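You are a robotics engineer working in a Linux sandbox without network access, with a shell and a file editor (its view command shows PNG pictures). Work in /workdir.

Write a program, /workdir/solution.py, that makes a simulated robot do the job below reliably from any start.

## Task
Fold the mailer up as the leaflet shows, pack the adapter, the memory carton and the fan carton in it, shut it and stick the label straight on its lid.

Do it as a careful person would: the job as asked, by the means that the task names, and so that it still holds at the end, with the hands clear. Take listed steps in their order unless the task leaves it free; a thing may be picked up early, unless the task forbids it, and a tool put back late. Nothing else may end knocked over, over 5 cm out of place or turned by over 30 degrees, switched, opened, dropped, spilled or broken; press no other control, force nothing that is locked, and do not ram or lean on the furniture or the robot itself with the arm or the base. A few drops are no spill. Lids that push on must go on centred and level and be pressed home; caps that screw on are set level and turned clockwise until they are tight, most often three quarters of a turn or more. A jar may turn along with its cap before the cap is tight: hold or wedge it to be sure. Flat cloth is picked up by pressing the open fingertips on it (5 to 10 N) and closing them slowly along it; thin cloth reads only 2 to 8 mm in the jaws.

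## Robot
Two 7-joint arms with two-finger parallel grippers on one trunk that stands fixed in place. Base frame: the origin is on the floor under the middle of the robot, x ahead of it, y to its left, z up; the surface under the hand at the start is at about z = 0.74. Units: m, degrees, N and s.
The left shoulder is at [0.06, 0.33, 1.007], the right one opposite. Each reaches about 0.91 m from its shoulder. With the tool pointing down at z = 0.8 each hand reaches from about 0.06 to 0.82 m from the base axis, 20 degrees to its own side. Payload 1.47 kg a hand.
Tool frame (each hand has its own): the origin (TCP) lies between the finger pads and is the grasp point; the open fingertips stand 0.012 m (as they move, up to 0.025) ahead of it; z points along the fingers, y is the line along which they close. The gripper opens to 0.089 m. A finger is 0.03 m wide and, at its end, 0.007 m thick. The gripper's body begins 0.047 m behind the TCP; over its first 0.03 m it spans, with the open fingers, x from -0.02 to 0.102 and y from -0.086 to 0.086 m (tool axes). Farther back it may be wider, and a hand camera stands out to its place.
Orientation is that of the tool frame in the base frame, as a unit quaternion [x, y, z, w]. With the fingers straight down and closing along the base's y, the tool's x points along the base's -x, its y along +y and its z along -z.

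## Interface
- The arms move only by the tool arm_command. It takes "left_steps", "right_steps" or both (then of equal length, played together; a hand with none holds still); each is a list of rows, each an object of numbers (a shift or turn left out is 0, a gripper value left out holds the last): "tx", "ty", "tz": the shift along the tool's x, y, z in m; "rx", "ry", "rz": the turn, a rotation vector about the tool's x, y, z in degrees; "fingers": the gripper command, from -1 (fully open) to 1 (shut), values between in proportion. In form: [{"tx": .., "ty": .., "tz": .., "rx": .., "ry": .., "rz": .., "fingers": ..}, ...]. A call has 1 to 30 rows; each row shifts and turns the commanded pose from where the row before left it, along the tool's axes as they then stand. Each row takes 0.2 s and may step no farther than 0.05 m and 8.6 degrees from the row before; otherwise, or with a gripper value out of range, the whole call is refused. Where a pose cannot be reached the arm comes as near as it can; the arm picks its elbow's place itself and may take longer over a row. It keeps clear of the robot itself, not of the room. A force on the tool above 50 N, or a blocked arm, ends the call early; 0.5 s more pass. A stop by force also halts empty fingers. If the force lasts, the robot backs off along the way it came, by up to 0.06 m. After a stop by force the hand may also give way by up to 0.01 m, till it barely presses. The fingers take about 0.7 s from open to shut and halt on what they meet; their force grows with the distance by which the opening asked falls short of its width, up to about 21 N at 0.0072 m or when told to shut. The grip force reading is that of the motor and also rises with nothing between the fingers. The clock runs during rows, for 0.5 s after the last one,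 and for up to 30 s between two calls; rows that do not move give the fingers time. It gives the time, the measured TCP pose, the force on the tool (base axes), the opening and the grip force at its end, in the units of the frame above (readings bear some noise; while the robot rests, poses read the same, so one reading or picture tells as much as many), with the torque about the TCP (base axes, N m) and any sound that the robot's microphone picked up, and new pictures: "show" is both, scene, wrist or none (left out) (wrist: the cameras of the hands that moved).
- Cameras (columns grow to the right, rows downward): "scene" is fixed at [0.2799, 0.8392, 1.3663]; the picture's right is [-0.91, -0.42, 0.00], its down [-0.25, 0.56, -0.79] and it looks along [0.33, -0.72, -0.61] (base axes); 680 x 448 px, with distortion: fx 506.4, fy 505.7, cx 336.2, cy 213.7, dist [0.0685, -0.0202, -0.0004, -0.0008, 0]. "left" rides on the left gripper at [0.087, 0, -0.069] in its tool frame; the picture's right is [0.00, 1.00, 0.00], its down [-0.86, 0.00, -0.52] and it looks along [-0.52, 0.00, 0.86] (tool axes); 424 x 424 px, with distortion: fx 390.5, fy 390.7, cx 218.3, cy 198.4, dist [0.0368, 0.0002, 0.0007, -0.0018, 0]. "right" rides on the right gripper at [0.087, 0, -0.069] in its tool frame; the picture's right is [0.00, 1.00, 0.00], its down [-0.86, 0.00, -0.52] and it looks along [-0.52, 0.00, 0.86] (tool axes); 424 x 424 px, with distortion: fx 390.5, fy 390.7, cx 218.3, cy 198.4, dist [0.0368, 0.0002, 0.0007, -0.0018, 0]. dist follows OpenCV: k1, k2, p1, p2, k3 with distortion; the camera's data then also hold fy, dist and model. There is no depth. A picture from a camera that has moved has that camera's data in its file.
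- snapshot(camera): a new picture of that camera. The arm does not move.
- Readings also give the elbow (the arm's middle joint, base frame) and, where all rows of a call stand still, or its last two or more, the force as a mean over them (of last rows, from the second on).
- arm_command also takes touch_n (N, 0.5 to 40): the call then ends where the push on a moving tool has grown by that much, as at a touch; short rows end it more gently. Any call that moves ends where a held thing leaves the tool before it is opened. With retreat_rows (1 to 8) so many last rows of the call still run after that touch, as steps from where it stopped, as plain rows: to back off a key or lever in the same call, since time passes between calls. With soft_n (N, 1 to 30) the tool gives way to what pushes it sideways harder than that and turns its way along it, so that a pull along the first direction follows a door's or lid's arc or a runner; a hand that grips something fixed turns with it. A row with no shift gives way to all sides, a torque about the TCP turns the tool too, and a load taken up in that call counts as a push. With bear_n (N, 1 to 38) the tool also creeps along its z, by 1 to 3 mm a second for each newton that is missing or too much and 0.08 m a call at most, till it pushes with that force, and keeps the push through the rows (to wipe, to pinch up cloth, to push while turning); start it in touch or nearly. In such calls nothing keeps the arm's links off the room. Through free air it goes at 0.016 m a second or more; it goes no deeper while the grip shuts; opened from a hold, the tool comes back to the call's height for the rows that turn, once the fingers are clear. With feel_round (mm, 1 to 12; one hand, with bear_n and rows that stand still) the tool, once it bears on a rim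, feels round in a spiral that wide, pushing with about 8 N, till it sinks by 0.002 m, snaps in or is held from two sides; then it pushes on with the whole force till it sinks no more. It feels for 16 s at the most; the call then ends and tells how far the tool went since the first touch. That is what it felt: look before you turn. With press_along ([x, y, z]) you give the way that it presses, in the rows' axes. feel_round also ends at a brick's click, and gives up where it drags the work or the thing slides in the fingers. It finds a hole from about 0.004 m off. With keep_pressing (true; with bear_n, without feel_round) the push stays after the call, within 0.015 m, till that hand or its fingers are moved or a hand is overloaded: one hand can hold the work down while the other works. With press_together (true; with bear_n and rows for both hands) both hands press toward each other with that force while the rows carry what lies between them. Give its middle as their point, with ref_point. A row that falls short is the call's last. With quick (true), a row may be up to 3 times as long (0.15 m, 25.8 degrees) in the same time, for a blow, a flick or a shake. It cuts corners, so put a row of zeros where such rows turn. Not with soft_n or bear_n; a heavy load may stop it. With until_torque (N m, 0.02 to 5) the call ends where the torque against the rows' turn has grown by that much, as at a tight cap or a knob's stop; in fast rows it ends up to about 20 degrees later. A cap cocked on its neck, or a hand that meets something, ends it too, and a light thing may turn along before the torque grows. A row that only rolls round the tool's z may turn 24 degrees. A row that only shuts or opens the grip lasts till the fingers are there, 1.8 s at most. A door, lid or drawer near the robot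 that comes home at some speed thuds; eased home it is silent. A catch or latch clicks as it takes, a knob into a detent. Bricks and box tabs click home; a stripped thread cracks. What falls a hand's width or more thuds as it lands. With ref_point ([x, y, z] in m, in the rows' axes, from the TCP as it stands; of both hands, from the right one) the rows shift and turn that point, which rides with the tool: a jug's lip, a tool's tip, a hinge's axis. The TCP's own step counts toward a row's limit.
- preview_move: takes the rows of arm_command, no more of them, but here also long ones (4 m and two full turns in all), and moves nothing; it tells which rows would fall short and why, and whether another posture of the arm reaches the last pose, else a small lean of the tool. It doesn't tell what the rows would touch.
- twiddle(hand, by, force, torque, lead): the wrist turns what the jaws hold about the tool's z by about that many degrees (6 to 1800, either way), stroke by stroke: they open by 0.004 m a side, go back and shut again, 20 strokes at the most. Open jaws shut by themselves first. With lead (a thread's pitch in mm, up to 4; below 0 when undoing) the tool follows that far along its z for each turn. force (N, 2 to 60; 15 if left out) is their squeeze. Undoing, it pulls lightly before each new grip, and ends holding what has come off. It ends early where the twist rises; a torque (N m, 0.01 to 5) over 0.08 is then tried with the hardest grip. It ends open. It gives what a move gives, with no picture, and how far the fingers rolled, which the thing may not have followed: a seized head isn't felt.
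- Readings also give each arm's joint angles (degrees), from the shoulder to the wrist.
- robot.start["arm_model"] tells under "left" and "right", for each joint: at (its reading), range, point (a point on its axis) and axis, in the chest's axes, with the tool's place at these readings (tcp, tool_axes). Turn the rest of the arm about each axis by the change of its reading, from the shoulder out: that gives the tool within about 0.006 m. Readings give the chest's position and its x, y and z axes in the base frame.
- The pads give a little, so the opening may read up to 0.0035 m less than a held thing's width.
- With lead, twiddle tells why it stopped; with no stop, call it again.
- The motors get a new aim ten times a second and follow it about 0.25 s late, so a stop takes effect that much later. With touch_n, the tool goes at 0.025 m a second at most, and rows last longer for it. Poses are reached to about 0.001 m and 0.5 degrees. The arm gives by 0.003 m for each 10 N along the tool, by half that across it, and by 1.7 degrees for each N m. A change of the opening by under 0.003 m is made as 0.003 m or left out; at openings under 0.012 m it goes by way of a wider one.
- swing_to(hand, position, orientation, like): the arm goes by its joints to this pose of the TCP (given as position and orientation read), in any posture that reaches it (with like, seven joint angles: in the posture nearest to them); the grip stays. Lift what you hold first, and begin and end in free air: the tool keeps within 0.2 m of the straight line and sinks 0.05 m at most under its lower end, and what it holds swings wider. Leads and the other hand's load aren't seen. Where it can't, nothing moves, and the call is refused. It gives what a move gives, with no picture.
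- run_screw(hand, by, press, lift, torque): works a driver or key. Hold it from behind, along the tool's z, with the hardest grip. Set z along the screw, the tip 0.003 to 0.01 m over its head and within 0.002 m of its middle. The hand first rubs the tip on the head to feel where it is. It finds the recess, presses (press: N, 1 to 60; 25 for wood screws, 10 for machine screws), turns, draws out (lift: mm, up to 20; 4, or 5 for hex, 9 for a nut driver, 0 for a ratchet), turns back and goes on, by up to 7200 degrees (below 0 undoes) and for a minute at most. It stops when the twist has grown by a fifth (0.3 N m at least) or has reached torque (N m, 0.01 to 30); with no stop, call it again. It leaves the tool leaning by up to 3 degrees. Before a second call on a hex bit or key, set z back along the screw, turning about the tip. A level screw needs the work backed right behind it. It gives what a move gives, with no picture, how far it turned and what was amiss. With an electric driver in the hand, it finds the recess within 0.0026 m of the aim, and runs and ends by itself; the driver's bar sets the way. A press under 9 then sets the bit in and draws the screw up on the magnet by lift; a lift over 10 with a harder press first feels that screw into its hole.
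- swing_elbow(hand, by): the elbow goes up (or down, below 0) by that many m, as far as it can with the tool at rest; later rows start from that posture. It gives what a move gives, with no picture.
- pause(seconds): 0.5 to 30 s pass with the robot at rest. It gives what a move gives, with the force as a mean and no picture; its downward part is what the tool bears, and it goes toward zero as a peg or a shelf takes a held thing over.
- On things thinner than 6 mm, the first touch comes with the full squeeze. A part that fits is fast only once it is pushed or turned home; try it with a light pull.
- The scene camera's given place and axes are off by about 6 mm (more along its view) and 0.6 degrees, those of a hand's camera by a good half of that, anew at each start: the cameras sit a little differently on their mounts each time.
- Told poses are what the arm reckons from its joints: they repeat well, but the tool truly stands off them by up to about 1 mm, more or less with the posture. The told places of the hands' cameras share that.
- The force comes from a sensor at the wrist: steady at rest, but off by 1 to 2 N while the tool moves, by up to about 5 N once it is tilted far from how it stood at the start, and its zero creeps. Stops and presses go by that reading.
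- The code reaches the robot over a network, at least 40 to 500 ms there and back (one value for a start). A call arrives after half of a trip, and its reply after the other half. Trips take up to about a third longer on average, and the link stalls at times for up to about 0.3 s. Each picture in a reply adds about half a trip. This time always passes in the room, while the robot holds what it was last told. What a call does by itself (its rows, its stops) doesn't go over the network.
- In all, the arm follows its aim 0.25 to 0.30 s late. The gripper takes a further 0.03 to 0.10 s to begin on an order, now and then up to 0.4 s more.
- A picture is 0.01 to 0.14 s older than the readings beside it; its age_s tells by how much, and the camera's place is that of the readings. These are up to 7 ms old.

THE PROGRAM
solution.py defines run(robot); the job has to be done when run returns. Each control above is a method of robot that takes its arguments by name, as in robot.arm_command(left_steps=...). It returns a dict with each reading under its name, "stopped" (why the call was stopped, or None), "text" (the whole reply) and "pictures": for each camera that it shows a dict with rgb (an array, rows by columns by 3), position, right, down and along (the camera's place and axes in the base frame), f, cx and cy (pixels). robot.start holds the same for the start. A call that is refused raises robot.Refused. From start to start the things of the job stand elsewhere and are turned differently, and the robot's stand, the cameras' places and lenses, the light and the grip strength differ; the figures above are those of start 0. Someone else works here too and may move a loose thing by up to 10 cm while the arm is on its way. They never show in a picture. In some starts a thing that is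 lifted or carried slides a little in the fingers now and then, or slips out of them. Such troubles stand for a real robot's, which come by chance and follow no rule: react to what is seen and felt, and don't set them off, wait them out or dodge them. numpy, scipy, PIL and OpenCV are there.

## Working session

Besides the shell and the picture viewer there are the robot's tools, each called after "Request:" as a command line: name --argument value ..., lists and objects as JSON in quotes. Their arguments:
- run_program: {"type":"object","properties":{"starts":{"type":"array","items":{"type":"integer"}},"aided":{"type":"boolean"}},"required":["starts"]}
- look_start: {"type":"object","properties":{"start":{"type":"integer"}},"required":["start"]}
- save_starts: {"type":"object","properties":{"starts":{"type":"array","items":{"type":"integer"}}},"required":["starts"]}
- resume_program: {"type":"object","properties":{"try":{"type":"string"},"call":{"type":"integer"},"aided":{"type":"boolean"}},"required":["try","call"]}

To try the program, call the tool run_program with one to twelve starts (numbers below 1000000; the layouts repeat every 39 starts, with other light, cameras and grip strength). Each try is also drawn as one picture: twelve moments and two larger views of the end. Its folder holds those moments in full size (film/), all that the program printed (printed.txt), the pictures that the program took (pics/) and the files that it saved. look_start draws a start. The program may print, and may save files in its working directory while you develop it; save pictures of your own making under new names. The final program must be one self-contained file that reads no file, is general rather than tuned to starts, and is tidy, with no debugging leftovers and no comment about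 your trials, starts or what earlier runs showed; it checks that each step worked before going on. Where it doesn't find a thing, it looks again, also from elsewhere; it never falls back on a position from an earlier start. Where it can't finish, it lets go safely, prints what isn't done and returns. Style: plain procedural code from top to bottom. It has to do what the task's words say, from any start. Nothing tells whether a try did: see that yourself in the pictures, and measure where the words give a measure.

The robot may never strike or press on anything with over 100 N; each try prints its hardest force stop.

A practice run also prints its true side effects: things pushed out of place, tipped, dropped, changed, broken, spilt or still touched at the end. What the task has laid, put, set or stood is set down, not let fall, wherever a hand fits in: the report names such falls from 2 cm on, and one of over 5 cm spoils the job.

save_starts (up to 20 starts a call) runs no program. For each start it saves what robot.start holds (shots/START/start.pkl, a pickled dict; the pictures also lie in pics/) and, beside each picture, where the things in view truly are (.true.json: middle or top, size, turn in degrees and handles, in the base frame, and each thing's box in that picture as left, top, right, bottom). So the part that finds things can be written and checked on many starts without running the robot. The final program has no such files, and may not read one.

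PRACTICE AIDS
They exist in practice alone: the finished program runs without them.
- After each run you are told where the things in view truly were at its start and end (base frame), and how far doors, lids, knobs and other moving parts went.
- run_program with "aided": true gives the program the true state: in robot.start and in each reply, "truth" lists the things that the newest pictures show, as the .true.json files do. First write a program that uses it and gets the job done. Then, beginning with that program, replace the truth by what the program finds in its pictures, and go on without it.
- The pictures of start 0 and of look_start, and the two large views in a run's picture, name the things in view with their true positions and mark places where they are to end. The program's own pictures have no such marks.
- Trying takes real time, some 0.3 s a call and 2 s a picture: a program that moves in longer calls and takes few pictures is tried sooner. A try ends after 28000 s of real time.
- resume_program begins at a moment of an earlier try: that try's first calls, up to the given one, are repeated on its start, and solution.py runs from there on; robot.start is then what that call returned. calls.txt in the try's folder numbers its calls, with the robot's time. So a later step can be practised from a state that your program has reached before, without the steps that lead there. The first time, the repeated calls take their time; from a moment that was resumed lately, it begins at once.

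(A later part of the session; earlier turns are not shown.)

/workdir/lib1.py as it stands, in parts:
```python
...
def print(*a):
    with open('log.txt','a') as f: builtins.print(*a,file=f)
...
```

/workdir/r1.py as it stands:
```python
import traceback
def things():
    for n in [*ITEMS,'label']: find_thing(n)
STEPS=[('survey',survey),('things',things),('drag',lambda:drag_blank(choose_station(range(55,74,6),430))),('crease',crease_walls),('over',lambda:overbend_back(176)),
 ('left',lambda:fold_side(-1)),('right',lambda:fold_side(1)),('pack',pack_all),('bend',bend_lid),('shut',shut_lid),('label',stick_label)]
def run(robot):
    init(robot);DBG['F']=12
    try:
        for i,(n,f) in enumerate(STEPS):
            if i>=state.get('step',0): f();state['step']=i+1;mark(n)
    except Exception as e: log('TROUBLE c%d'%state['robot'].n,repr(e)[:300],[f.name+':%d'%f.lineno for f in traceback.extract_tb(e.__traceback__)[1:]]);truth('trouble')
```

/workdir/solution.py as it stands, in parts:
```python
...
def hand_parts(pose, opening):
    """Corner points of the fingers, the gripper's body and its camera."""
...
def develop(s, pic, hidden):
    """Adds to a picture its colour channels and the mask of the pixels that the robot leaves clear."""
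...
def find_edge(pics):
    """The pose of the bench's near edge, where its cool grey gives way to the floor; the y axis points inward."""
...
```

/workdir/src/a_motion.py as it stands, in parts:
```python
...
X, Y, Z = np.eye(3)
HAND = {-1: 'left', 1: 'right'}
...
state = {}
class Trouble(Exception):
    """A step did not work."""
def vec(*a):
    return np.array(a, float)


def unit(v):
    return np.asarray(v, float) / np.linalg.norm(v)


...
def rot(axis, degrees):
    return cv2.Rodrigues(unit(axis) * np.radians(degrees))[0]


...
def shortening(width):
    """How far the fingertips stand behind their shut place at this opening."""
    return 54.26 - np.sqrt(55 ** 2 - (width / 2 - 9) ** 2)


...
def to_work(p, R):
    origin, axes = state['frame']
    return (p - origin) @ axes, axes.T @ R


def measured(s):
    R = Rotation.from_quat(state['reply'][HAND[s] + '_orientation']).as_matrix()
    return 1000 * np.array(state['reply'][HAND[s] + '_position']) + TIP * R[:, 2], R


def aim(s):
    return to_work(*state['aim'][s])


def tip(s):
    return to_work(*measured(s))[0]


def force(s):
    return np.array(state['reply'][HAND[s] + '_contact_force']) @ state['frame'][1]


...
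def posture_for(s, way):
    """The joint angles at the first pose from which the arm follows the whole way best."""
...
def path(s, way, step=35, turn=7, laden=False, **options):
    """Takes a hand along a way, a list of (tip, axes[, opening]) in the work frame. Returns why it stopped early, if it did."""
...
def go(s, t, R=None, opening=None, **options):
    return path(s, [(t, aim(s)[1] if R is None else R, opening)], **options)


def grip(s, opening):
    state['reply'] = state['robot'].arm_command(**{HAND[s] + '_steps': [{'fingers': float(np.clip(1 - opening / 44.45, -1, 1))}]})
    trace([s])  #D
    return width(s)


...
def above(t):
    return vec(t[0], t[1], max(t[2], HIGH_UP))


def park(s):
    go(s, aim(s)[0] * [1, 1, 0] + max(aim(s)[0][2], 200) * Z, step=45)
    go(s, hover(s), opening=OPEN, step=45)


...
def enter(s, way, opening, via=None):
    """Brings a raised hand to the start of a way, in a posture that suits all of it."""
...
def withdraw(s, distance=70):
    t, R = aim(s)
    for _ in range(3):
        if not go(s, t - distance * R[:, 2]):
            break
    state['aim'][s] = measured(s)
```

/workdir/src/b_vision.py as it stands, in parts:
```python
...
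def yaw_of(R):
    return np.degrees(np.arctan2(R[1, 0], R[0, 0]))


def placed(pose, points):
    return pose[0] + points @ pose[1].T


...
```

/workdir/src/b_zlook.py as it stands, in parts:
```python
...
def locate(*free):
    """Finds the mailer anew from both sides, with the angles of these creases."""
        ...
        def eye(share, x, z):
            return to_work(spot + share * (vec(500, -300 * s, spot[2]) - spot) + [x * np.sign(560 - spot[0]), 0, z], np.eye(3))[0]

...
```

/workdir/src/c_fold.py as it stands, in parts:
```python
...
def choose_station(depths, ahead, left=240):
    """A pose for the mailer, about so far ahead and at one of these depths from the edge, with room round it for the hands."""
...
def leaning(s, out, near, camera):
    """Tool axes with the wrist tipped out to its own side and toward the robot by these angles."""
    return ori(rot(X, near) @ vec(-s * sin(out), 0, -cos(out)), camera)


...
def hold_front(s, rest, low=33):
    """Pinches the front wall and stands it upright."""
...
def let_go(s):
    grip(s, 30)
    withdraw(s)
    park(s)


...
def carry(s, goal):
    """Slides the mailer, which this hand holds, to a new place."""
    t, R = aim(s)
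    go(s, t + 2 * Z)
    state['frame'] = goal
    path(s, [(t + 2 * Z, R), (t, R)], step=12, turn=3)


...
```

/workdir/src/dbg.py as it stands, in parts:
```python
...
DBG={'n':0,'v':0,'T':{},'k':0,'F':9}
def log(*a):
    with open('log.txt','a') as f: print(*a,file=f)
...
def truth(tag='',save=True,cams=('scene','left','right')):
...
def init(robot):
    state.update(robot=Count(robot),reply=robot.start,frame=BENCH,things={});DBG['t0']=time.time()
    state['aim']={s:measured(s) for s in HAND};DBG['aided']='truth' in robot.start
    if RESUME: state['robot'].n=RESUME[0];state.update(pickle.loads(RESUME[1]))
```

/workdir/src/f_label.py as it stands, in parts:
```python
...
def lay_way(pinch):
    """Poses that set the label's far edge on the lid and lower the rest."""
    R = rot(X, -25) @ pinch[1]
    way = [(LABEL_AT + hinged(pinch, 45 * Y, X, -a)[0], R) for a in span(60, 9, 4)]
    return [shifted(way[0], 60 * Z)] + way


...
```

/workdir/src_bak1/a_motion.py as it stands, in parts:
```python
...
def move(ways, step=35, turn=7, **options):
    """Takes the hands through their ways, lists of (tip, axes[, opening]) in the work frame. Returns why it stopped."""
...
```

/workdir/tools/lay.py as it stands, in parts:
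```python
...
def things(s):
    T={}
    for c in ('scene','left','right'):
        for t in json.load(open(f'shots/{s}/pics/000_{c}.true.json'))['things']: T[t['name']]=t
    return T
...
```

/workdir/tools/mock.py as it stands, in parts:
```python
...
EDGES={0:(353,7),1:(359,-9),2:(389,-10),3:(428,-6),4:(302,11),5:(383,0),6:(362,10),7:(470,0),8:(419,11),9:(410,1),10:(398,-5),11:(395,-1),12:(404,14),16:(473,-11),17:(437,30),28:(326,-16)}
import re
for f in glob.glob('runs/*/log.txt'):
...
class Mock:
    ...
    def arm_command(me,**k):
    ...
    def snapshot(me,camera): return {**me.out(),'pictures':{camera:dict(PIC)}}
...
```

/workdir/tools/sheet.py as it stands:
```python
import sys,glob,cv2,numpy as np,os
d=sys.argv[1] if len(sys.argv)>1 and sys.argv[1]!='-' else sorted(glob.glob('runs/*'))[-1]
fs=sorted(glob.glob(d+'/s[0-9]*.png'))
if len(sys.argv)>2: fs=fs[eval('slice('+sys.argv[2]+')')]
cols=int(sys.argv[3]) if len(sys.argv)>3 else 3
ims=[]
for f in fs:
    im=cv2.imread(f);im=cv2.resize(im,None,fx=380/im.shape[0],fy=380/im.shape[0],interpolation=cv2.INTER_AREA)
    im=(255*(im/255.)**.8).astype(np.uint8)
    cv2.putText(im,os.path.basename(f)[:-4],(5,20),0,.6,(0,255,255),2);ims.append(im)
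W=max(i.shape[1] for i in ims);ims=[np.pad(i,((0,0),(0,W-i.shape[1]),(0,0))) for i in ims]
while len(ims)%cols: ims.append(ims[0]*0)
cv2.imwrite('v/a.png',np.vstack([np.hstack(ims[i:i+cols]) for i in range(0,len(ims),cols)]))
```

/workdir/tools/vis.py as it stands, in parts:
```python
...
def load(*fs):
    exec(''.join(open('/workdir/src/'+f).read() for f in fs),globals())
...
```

```bash
cd /workdir && cat > r2.py <<'E'
import traceback
def where():
    m=[t for t in state['robot'].snapshot(camera='scene')['truth'] if t['name']=='mailer'][0]
    return '%s %.0f'%(to_work(1000*np.array(m['centre']),np.eye(3))[0][:2].round(),m['yaw']-yaw_of(state['frame'][1]))
def stress(s,x,y,lean,opening,push,n,rng,yaw):
    R0=rot(Z,yaw)@leaning(s,lean,0,s*X);t0=vec(x*s,y,3)+R0[:,2]*shortening(opening);o=[]
    enter(s,[(t0-70*R0[:,2],R0),(t0,R0)],opening)
    for k in range(n):
        R=rot(Z,rng.normal(0,.02))@R0;t=t0+np.r_[rng.normal(0,.2,2),0]
        go(s,t+8*Z,R);go(s,t-15*Z,touch_n=4)
        r=state['reply']=state['robot'].arm_command(**{HAND[s]+'_steps':[{}]*6},bear_n=push,keep_pressing=True,press_along=(-Z@R).tolist())
        state['aim'][s]=measured(s)
        if r['stopped']: log('SPIKE',k,s,x,y,lean,opening,push,yaw,o);raise Trouble('spike')
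        if k==0: log(tip(s),force(s),np.array(r[HAND[s]+'_torque'])@state['aim'][s][1]*10)
        if k%6==5: o.append(where())
    withdraw(s);park(s);log('ok',s,x,y,lean,opening,push,yaw,*o)
def run(robot):
    init(robot);DBG['F']=42;rng=np.random.default_rng(1)
    try:
        stress(-1,192,10,15,70,18,60,rng,5)
        stress(-1,192,10,15,70,9,60,rng,0)
    except Exception as e: log('TROUBLE c%d'%state['robot'].n,repr(e)[:300]);truth('trouble')
E
./mk r2.py 077_start29 139
```

```text
(no output)
```

Request:
resume_program --try "077_start29" --call 139 --aided true

```text
start 29: the program ran to its end; ended at 226 s after 12 calls; force stops 1, the hardest at 98 N; side effects: post box right inner is still touched; post box left inner is still touched; picture: runs/080_start29/film.png
truly, at the start (base frame, m): mailer middle [0.579, -0.112, 0.741], turned -96.0 degrees; adapter middle [0.733, 0.226, 0.758], turned -108.0 degrees; mailer inside top [0.583, -0.112, 0.743], turned -96.0 degrees; memory carton middle [0.661, 0.25, 0.754], turned -108.0 degrees; fan carton middle [0.584, 0.275, 0.755], turned -108.0 degrees; label middle [0.667, -0.339, 0.815], turned -88.0 degrees; mailer front wall middle [0.489, -0.102, 0.741], turned to 0.0 degrees (shut 90.0, open 0.0); mailer right front ear middle [0.478, -0.218, 0.741], turned to -0.0 degrees (shut 90.0, open 0.0); mailer left inner wall middle [0.598, 0.081, 0.741], turned to 0.0 degrees (shut 90.0, open 0.0); mailer left front ear middle [0.502, 0.013, 0.741], turned to -0.0 degrees (shut 90.0, open 0.0); mailer right outer wall middle [0.566, -0.236, 0.741], turned to -0.0 degrees (shut 90.0, open 0.0); mailer left wall top middle [0.595, 0.047, 0.741], turned to 0.0 degrees (shut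 90.0, open 0.0); grey work tray middle [0.655, 0.252, 0.744], turned -108.0 degrees; mailer right wall top middle [0.562, -0.271, 0.741], turned to 0.0 degrees (shut 90.0, open 0.0); mailer left outer wall middle [0.591, 0.013, 0.741], turned to -0.0 degrees (shut 90.0, open 0.0); mailer right inner wall middle [0.559, -0.305, 0.741], turned to 0.0 degrees (shut 90.0, open 0.0)
truly, at the end (base frame, m): mailer middle [0.331, 0.02, 0.741], turned -139.0 degrees; adapter middle [0.733, 0.226, 0.758], turned -108.0 degrees; mailer inside top [0.333, 0.017, 0.742], turned -139.0 degrees; memory carton middle [0.661, 0.25, 0.754], turned -108.0 degrees; fan carton middle [0.584, 0.275, 0.755], turned -108.0 degrees; label middle [0.667, -0.339, 0.815], turned -88.0 degrees; mailer left inner wall middle [0.476, 0.148, 0.741], turned to 0.2 degrees (shut 90.0, open 0.0); mailer left wall top middle [0.451, 0.125, 0.742], turned to 0.2 degrees (shut 90.0, open 0.0); mailer left outer wall middle [0.424, 0.102, 0.742], turned to -1.2 degrees (shut 90.0, open 0.0); mailer left front ear middle [0.369, 0.151, 0.769], turned to 0.1 degrees (shut 90.0, open 0.0); mailer left back ear middle [0.473, 0.033, 0.76], turned to -0.0 degrees (shut 90.0, open 0.0); grey work tray middle [0.655, 0.252, 0.744], turned -108.0 degrees; mailer left lid wing middle [0.514, -0.031, 0.811], turned to 0.1 degrees (shut 90.0, open 0.0); mailer front wall middle [0.282, 0.075, 0.768], turned to 61.9 degrees (shut 90.0, open 0.0); mailer back wall middle [0.386, -0.044, 0.759], turned to 34.8 degrees (shut 90.0, open 0.0); mailer tuck flap middle [0.48, -0.154, 0.856], turned to 0.2 degrees (shut 90.0, open 0.0)
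truly, parts that move: mailer front wall turns from 90 (shut) to 0 (open) degrees: 0 at the start, 0 to 63.5 on the way, 61.9 at the end; mailer right front ear turns from 90 (shut) to 0 (open) degrees: -0 at the start, -0.8 to -0 on the way, -0.8 at the end; mailer left inner wall turns from 90 (shut) to 0 (open) degrees: 0 at the start, 0 to 0.2 on the way, 0.2 at the end; mailer left front ear turns from 90 (shut) to 0 (open) degrees: -0 at the start, -0 to 0.1 on the way, 0.1 at the end; mailer right outer wall turns from 90 (shut) to 0 (open) degrees: -0 at the start, -0 to 0.1 on the way, 0.1 at the end; mailer left wall top turns from 90 (shut) to 0 (open) degrees: 0 at the start, 0 to 0.2 on the way, 0.2 at the end; mailer right wall top turns from 90 (shut) to 0 (open) degrees: 0 at the start, 0 to 0 on the way, 0 at the end; mailer left outer wall turns from 90 (shut) to 0 (open) degrees: -0 at the start, -1.2 to 0.6 on the way, -1.2 at the end
```

```bash
cd /workdir && ./lg
```

```text
--- 080_start29
[-189.7 10.9 0.3] [1 -5.1 18.1] [4.5 2 -1.1]
 STOP c148 stopped in row 6 (left hand): the force on the tool passed its limit at 98 N (the readings are from after the stop); the commanded pose is now the measured one
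SPIKE 1 -1 192 10 15 70 18 5 []
TROUBLE c148 Trouble('spike')
 # 1 trouble BW=35 FW=62 [-31 -146 1] -44 1
```

```bash
cd /workdir && ./ed <<'E'
@r2.py
        if k%6==5: o.append(where())
=>
        if k%12==11: o.append(where())
        j=rng.normal(0,[1.5,1.5,.7]);d=j-last;last=j;a=aim(s)
        if go(s,a[0]+[d[0],d[1],0],rot(Z,d[2])@a[1],bear_n=push): log('SPIKE in drag',k,push,o);raise Trouble('spike')
        state['aim'][s]=measured(s);go(s,aim(s)[0]+8*Z)
@r2.py
;o=[]
=>
;o=[];last=0
@r2.py
        stress(-1,192,10,15,70,18,60,rng,5) ... stress(-1,192,10,15,70,9,60,rng,0)
=>
        home=state['frame']
        hold_front(1,62);carry(1,(placed(home,35*Y),home[1]));let_go(1);locate('front','back')
        stress(-1,192,10,15,70,18,80,rng,0)
        locate('front','back');hold_front(1,62);carry(1,home);let_go(1);locate('front','back')
        stress(-1,192,10,15,70,18,80,rng,0)
E
./mk r2.py 077_start29 139
```

```text
(no output)
```

Request:
resume_program --try "077_start29" --call 139 --aided true

```text
start 29: the program ran to its end; ended at 1283 s after 968 calls; force stops 0; side effects: none; picture: runs/081_start29/film.png
truly, at the start (base frame, m): mailer middle [0.579, -0.112, 0.741], turned -96.0 degrees; adapter middle [0.733, 0.226, 0.758], turned -108.0 degrees; mailer inside top [0.583, -0.112, 0.743], turned -96.0 degrees; memory carton middle [0.661, 0.25, 0.754], turned -108.0 degrees; fan carton middle [0.584, 0.275, 0.755], turned -108.0 degrees; label middle [0.667, -0.339, 0.815], turned -88.0 degrees; mailer front wall middle [0.489, -0.102, 0.741], turned to 0.0 degrees (shut 90.0, open 0.0); mailer right front ear middle [0.478, -0.218, 0.741], turned to -0.0 degrees (shut 90.0, open 0.0); mailer left inner wall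 middle [0.598, 0.081, 0.741], turned to 0.0 degrees (shut 90.0, open 0.0); mailer left front ear middle [0.502, 0.013, 0.741], turned to -0.0 degrees (shut 90.0, open 0.0); mailer right outer wall middle [0.566, -0.236, 0.741], turned to -0.0 degrees (shut 90.0, open 0.0); mailer left wall top middle [0.595, 0.047, 0.741], turned to 0.0 degrees (shut 90.0, open 0.0); grey work tray middle [0.655, 0.252, 0.744], turned -108.0 degrees; mailer right wall top middle [0.562, -0.271, 0.741], turned to 0.0 degrees (shut 90.0, open 0.0); mailer left outer wall middle [0.591, 0.013, 0.741], turned to -0.0 degrees (shut 90.0, open 0.0); mailer right inner wall middle [0.559, -0.305, 0.741], turned to 0.0 degrees (shut 90.0, open 0.0)
truly, at the end (base frame, m): mailer middle [0.539, -0.03, 0.742], turned -86.0 degrees; adapter middle [0.733, 0.226, 0.758], turned -108.0 degrees; mailer inside top [0.543, -0.03, 0.743], turned -86.0 degrees; memory carton middle [0.661, 0.25, 0.754], turned -108.0 degrees; fan carton middle [0.584, 0.275, 0.755], turned -108.0 degrees; label middle [0.667, -0.339, 0.815], turned -88.0 degrees; mailer left front ear middle [0.459, 0.081, 0.768], turned to 0.0 degrees (shut 90.0, open 0.0); mailer left inner wall middle [0.527, 0.164, 0.741], turned to 0.0 degrees (shut 90.0, open 0.0); mailer right front ear middle [0.474, -0.151, 0.768], turned to -0.6 degrees (shut 90.0, open 0.0); mailer left wall top middle [0.529, 0.129, 0.741], turned to -0.0 degrees (shut 90.0, open 0.0); mailer left outer wall middle [0.531, 0.095, 0.742], turned to -0.0 degrees (shut 90.0, open 0.0); mailer left lid wing middle [0.687, 0.085, 0.815], turned to 0.1 degrees (shut 90.0, open 0.0); mailer left back ear middle [0.614, 0.091, 0.76], turned to 0.0 degrees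 (shut 90.0, open 0.0); mailer right inner wall middle [0.552, -0.224, 0.742], turned to -0.0 degrees (shut 90.0, open 0.0); mailer right wall top middle [0.549, -0.19, 0.742], turned to -0.0 degrees (shut 90.0, open 0.0); mailer right outer wall middle [0.547, -0.155, 0.742], turned to 0.0 degrees (shut 90.0, open 0.0)
truly, parts that move: mailer front wall turns from 90 (shut) to 0 (open) degrees: 0 at the start, 0 to 89.8 on the way, 62.9 at the end; mailer right front ear turns from 90 (shut) to 0 (open) degrees: -0 at the start, -0.8 to -0 on the way, -0.6 at the end; mailer left inner wall turns from 90 (shut) to 0 (open) degrees: 0 at the start, 0 to 0.1 on the way, 0 at the end; mailer left front ear turns from 90 (shut) to 0 (open) degrees: -0 at the start, -0 to 0.1 on the way, 0 at the end; mailer right outer wall turns from 90 (shut) to 0 (open) degrees: -0 at the start, -0 to 0.3 on the way, 0 at the end; mailer left wall top turns from 90 (shut) to 0 (open) degrees: 0 at the start, -0.1 to 0 on the way, -0 at the end; mailer right wall top turns from 90 (shut) to 0 (open) degrees: 0 at the start, 0 to 0 on the way, -0 at the end; mailer left outer wall turns from 90 (shut) to 0 (open) degrees: -0 at the start, -0 to 0.6 on the way, -0 at the end
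```

```bash
cd /workdir && ./lg
```

```text
--- 081_start29
c158 box [515 -28] -94.0 sh0.97 BW=39/ FW=64/ 
[-190.5 11.3 0.1] [-0.9 -5.7 18] [4.4 2 -1.2]
 c201 l [-192 9 1] e [-1 -1 -7] F [1 1 4] w70.4 
 c478 l [-190 12 0] e [-1 0 -7] F [0 -1 5] w70.0 
 c529 l [-190 12 0] e [2 -1 -7] F [-2 -1 4] w70.4 
 c534 l [-188 12 -1] e [0 0 -7] F [1 0 4] w70.4 
 c567 l [-189 13 -1] e [0 -2 -7] F [-1 1 6] w71.6 
 c578 l [-190 11 0] e [-1 -1 -7] F [1 0 5] w70.8 
 c603 l [-191 10 0] e [0 -1 -7] F [0 0 4] w70.8 
 c613 l [-191 10 -1] e [0 0 -7] F [-1 0 5] w71.2 
ok -1 192 10 15 70 18 0 [0 2] 0 [1 15] 1 [9 19] 0 [11 33] 0 [10 33] 0 [9 37] 1
c624 box [551 -40] -92.4 sh0.95 BW=38/ FW=63/ 
c643 box [480 -23] -94.1 sh0.97 BW=38/ FW=63/ 
[-190.4 11.4 0.4] [-1 -4.8 17.9] [3.6 1.3 -1.3]
 c814 l [-192 9 2] e [-1 -1 -7] F [1 1 3] w70.4 
 c982 l [-189 13 -1] e [0 -1 -7] F [-1 1 5] w70.8 
 c1003 l [-191 10 0] e [-1 -1 -7] F [-2 0 3] w70.4 
 c1023 l [-190 10 -1] e [0 0 -7] F [-2 0 4] w70.4 
 c1089 l [-193 10 -1] e [-1 0 -7] F [2 1 5] w70.4 
ok -1 192 10 15 70 18 0 [2 9] 1 [4 20] 3 [5 25] 2 [5 40] 5 [1 59] 6 [1 59] 7
```

```bash
cd /workdir && ./ed <<'E'
@c_
        held, R = aim(s), rot(Z, 1.1 * yaw_of(R) + np.clip(yaw_of(R), -3, 3))
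        go(s, placed((t + 8 * unit(t), R), held[0]), R @ held[1], step=10, turn=2.5, bear_n=10)
=>
        held, turn = aim(s), 1.1 * yaw_of(R) + np.clip(yaw_of(R), -2, 2)
        halfway = t / 2 + np.clip(6 * abs(turn) - np.linalg.norm(t), 0, 50) * Y  # the blank turns only while it slides
        moves = [(halfway, rot(Z, turn / 2)), (t + 8 * unit(t - halfway), rot(Z, turn))]
        path(s, [(placed(move, held[0]), move[1] @ held[1]) for move in moves], step=10, turn=2.5, bear_n=10)
@c_
    path(s, fold)
    grip(s, 40)
=>
    path(s, fold)
    carry(s, choose_station(range(90, 140, 10), 490))
    grip(s, 40)
@c_
leaning(-s, 15, 0, -s * X), 70, 18)
=>
leaning(-s, 15, 0, -s * X), 70, 14)
@f_
        return posture_for(s, way)[0] + posture_for(s, lay_way(pinch))[0] + abs(slant)
=>
        return posture_for(s, way + lay_way(pinch))[0] + abs(slant)
@f_
    enter(s, lead_in + peel + lift, 24, above(lead_in[0][0]))
=>
    enter(s, lead_in + peel + lift + lay_way(pinch), 24, above(lead_in[0][0]))
@f_
    enter(s, way, None)
    path(s, way, step=8)
=>
    go(s, *way[0], step=20, laden=True)
    truth('over')  #D
    path(s, way, step=8)
E
./mk r1.py; python3 tools/mock.py; ./mk r1.py 077_start17 508
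```

```text
0 D(416,111,-89) L(489,141,-92) fold_ear1:7.2 R(489,141,-92) shut 1 -1 pinch 1 [1, 0, -1] 1.2 t893 cpu11
1 D(421,14,-90) L(451,-21,-99) fold_ear1:6.2 R(456,9,-99) shut 1 -1 pinch 1 [-1, 0, 1] 1.0 t893 cpu13
2 D(432,-107,-94) TROUBLE c173 Trouble('a place is out of reach') ['<lambda>:1238', 'fold_side:923', 'hold_front:820', 'enter:243'] t260 cpu3
3 D(477,-80,-90) fold_ear-1:7.4 L(521,-55,-90) R(521,-55,-90) rake-1:7.9 rake rake-1:8.9 rake shut 1 -1 pinch 1 [-1, 0, 1] 2.0 t957 cpu12
4 D(347,180,-94) L(475,245,-100) fold_ear1:7.4 roll_side1:7.6 R(475,245,-100) TROUBLE c284 Trouble('a place is out of reach') ['pack_all:1055', 'pack:1037', 'g:46', 'bring:1006', 'enter:243'] t472 cpu6
5 D(438,0,-90) L(493,10,-90) R(493,10,-90) shut -1 -1 pinch 1 [-1, 25, -1] 4.0 t883 cpu12
6 D(427,85,-89) crease_walls1:6.1 hold_front1:7.2 L(488,117,-89) fold_ear1:7.0 R(488,117,-89) shut 1 -1 pinch 1 [1, 0, -1] 1.4 t892 cpu12
7 D(525,40,-90) crease_walls1:7.0 L(560,60,-90) R(560,60,-90) rake-1:8.7 rake shut -1 -1 pinch 1 [-1, 25, -1] 4.6 t919 cpu12
8 D(460,120,-73) crease_walls1:6.3 L(495,137,-76) R(489,166,-82) shut -1 -1 pinch 1 [-1, 0, -1] 2.1 t892 cpu11
9 D(463,108,-86) hold_front1:7.6 L(501,109,-92) fold_ear1:7.3 R(498,129,-89) shut 1 -1 pinch 1 [1, 25, -1] 3.8 t886 cpu12
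10 D(446,-99,-92) fold_ear-1:6.1 L(485,-93,-98) R(491,-53,-89) shut 1 -1 pinch 1 [-1, 0, -1] 1.0 t884 cpu13
11 D(452,92,-100) hold_front1:6.4 L(492,81,-97) fold_ear1:7.3 R(492,81,-97) shut 1 -1 pinch 1 [1, 0, 1] 2.7 t888 cpu12
12 D(424,198,-91) hold_front1:7.6 L(484,234,-88) fold_ear1:8.0 R(484,234,-88) shut -1 -1 pinch 1 [1, 0, 1] 1.8 t892 cpu13
13 D(396,47,-91) L(476,78,-94) fold_ear1:7.7 R(478,99,-91) shut 1 -1 pinch 1 [-1, 0, 1] 9.8 TROUBLE c493 Trouble('a place is out of reach') ['stick_label:1211', 'peel_label:1198', 'enter:243'] t798 cpu16
16 D(512,-150,-89) overbend_back-1:7.2 fold_ear-1:8.0 L(568,-141,-83) R(561,-129,-92) rake-1:8.1 rake shut 1 -1 pinch 1 [1, 25, 1] 4.9 t914 cpu15
17 D(431,237,-81) L(480,265,-81) R(497,275,-81) shut -1 -1 shut_lid-1:6.4 pinch -1 [-1, 0, 1] 4.0 t885 cpu13
28 D(380,-57,-91) crease_walls-1:6.7 hold_front1:8.4 L(414,-98,-115) fold_ear1:7.0 R(422,-59,-100) shut 1 -1 pinch 1 [-1, 0, -1] 1.3 t889 cpu11
29 D(471,-18,-91) crease_walls-1:7.2 L(509,-29,-94) R(506,1,-91) shut 1 -1 pinch 1 [-1, 25, 1] 4.0 t888 cpu12
```

Request:
resume_program --try "077_start17" --call 508 --aided true

```text
start 17: the program ran to its end; ended at 927 s after 17 calls; force stops 0; side effects: none; picture: runs/082_start17/film.png
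truly, at the start (base frame, m): mailer middle [0.497, 0.292, 0.741], turned -82.0 degrees; adapter middle [0.611, 0.668, 0.758], turned -67.0 degrees; mailer inside top [0.501, 0.292, 0.743], turned -82.0 degrees; memory carton middle [0.541, 0.639, 0.754], turned -67.0 degrees; fan carton middle [0.466, 0.607, 0.755], turned -67.0 degrees; label middle [0.735, -0.006, 0.815], turned -54.0 degrees; mailer right inner wall middle [0.524, 0.099, 0.741], turned to 0.0 degrees (shut 90.0, open 0.0); mailer right wall top middle [0.519, 0.133, 0.741], turned to 0.0 degrees (shut 90.0, open 0.0); mailer right front ear middle [0.425, 0.164, 0.741], turned to -0.0 degrees (shut 90.0, open 0.0); mailer right outer wall middle [0.514, 0.168, 0.741], turned to -0.0 degrees (shut 90.0, open 0.0); mailer right back ear middle [0.601, 0.189, 0.741], turned to 0.0 degrees (shut 90.0, open 0.0); mailer left inner wall middle [0.47, 0.484, 0.741], turned to 0.0 degrees (shut 90.0, open 0.0); mailer front wall middle [0.408, 0.279, 0.741], turned to 0.0 degrees (shut 90.0, open 0.0); mailer left wall top middle [0.475, 0.45, 0.741], turned to 0.0 degrees (shut 90.0, open 0.0); mailer left front ear middle [0.393, 0.394, 0.741], turned to -0.0 degrees (shut 90.0, open 0.0); mailer left outer wall middle [0.48, 0.416, 0.741], turned to -0.0 degrees (shut 90.0, open 0.0)
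truly, at the end (base frame, m): label middle [0.735, -0.006, 0.815], turned -54.0 degrees; mailer right wall top middle [0.518, 0.189, 0.805], turned to 83.3 degrees (shut 90.0, open 0.0); mailer left wall top middle [0.489, 0.367, 0.804], turned to 91.1 degrees (shut 90.0, open 0.0); mailer right outer wall middle [0.518, 0.185, 0.773], turned to 89.6 degrees (shut 90.0, open 0.0); mailer right lid wing middle [0.517, 0.199, 0.779], turned to 95.4 degrees (shut 90.0, open 0.0); mailer right inner wall middle [0.517, 0.192, 0.774], turned to 96.0 degrees (shut 90.0, open 0.0); mailer left lid wing middle [0.491, 0.358, 0.779], turned to 92.8 degrees (shut 90.0, open 0.0); mailer left outer wall middle [0.489, 0.37, 0.773], turned to 89.6 degrees (shut 90.0, open 0.0); mailer lid middle [0.504, 0.278, 0.802], turned to 91.1 degrees (shut 90.0, open 0.0); mailer left inner wall middle [0.49, 0.363, 0.773], turned to 88.2 degrees (shut 90.0, open 0.0); mailer front wall middle [0.445, 0.268, 0.773], turned to 89.2 degrees (shut 90.0, open 0.0); mailer tuck flap middle [0.448, 0.269, 0.772], turned to 88.5 degrees (shut 90.0, open 0.0); mailer back wall middle [0.561, 0.287, 0.773], turned to 91.2 degrees (shut 90.0, open 0.0); grey work tray middle [0.535, 0.636, 0.744], turned -67.0 degrees; label feeder middle [0.765, 0.016, 0.777], turned -54.0 degrees
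truly, parts that move: mailer right inner wall turns from 90 (shut) to 0 (open) degrees: 0 at the start, 0 to 109.8 on the way, 96 at the end; mailer right wall top turns from 90 (shut) to 0 (open) degrees: 0 at the start, -0.2 to 99.4 on the way, 83.3 at the end; mailer right front ear turns from 90 (shut) to 0 (open) degrees: -0 at the start, -1.5 to 154.1 on the way, 89.5 at the end; mailer right outer wall turns from 90 (shut) to 0 (open) degrees: -0 at the start, -0.3 to 90.4 on the way, 89.6 at the end; mailer right back ear turns from 90 (shut) to 0 (open) degrees: 0 at the start, -75 to 157.5 on the way, 89.5 at the end; mailer left inner wall turns from 90 (shut) to 0 (open) degrees: 0 at the start, 0 to 107.1 on the way, 88.2 at the end; mailer front wall turns from 90 (shut) to 0 (open) degrees: 0 at the start, 0 to 124.9 on the way, 89.2 at the end; mailer left wall top turns from 90 (shut) to 0 (open) degrees: 0 at the start, 0 to 99.5 on the way, 91.1 at the end
```

```bash
cd /workdir && ./lg; python3 tools/sheet.py - 0,9,1 1
```

```text
--- 082_start17
pinch -1 [-1, 0, 1] 3.9
TROUBLE c522 Refused('it found no way there; nothing moved') ['stick_label:1211', 'peel_label:1198', 'enter:246', 'f:324', 'call:68', '_answer:54']
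 # 1 trouble BW=91 FW=89 L=91 LBE=90 LFE=90 LIW=88 LLW=93 LOW=90 LWT=91 RIW=96 RLW=95 ROW=90 RWT=83 TF=88 [-2 0 1] 0 0
```

```bash
cd /workdir && cat > tools/edges.py <<'E'
import sys,pickle,glob,re,json
exec(open('solution.py').read())
K={}
for f in glob.glob('runs/*/log.txt'):
    m=re.search(r'edge (\d+) (-?\d+)',open(f).read())
    if m: K[int(re.search(r'start(\d+)',f)[1])%39]=int(m[1]),int(m[2])
out={}
for L in range(39):
    d=pickle.load(open(f'shots/{L}/start.pkl','rb'));state.update(mount={k:np.zeros(6) for k in(-1,0,1)},grey={},reply=d);pics=[]
    for s,c in((0,'scene'),(-1,'left'),(1,'right')):
        p=develop(s,d['pictures'][c],[] if s==0 else hand_parts(measured(s),89)[2:]);state['grey'][s]=np.percentile(p['warm'],10);pics.append(p)
    e,sc=find_edge(pics);out[L]=(round(e[0][:2]@e[1][:2,1]),round(yaw_of(e[1])+90))
    print(L,out[L],'%.0f'%sc,K.get(L,''),end=' | ')
json.dump(out,open('tools/edges.json','w'))
E
python3 tools/edges.py
```

```text
0 (347, 7) 6  | 1 (359, -9) 3  | 2 (389, -10) 7  | 3 (428, -6) 6 (428, -6) | 4 (308, 10) 6 (302, 11) | 5 (383, 0) 6  | 6 (371, 9) 3 (362, 10) | 7 (473, 0) 5 (470, 0) | 8 (422, 10) 4  | 9 (410, 2) 10  | 10 (395, -5) 5  | 11 (392, -2) 3  | 12 (407, 14) 3  | 13 (329, 13) 5 (323, 14) | 14 (416, 1) 11  | 15 (368, 24) 2  | 16 (473, -12) 4 (476, -11) | 17 (425, 31) 6 (437, 30) | 18 (365, 4) 6  | 19 (425, 14) 7  | 20 (455, 7) 4  | 21 (473, 1) 7  | 22 (344, 7) 5  | 23 (386, 8) 4  | 24 (359, -7) 7  | 25 (413, 11) 4  | 26 (380, -6) 5  | 27 (413, 3) 8  | 28 (329, -15) 5  | 29 (404, 0) 7 (416, -1) | 30 (464, 14) 3  | 31 (419, -7) 7  | 32 (464, 4) 6  | 33 (359, 0) 4  | 34 (326, 5) 5  | 35 (344, 10) 6  | 36 (317, 6) 4  | 37 (329, 9) 6  | 38 (368, -3) 3  | 
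```

```bash
cd /workdir && sed -i "s/^import re$/import re,json;EDGES={**{int(k):tuple(v) for k,v in json.load(open('tools\/edges.json')).items()},**EDGES}/" tools/mock.py && cat > tools/miss.py <<'E'
import sys;sys.path.insert(0,'tools')
from lay import *
import os
print(sorted(map(int,os.listdir('shots'))))
for L in range(39):
    T=things(L);m=[n for n in('mailer','adapter','memory carton','fan carton','label') if n not in T]
    if m: print(L,m)
print({n for L in range(39) for n in things(L) if not n.startswith('mailer')})
E
python3 tools/miss.py; python3 tools/lay.py
```

```text
[0, 1, 2, 3, 4, 5, 6, 7, 8, 9, 10, 11, 12, 13, 14, 15, 16, 17, 18, 19, 20, 21, 22, 23, 24, 25, 26, 27, 28, 29, 30, 31, 32, 33, 34, 35, 36, 37, 38]
{'memory carton', 'grey work tray', 'label', 'adapter', 'label feeder', 'fan carton'}
```

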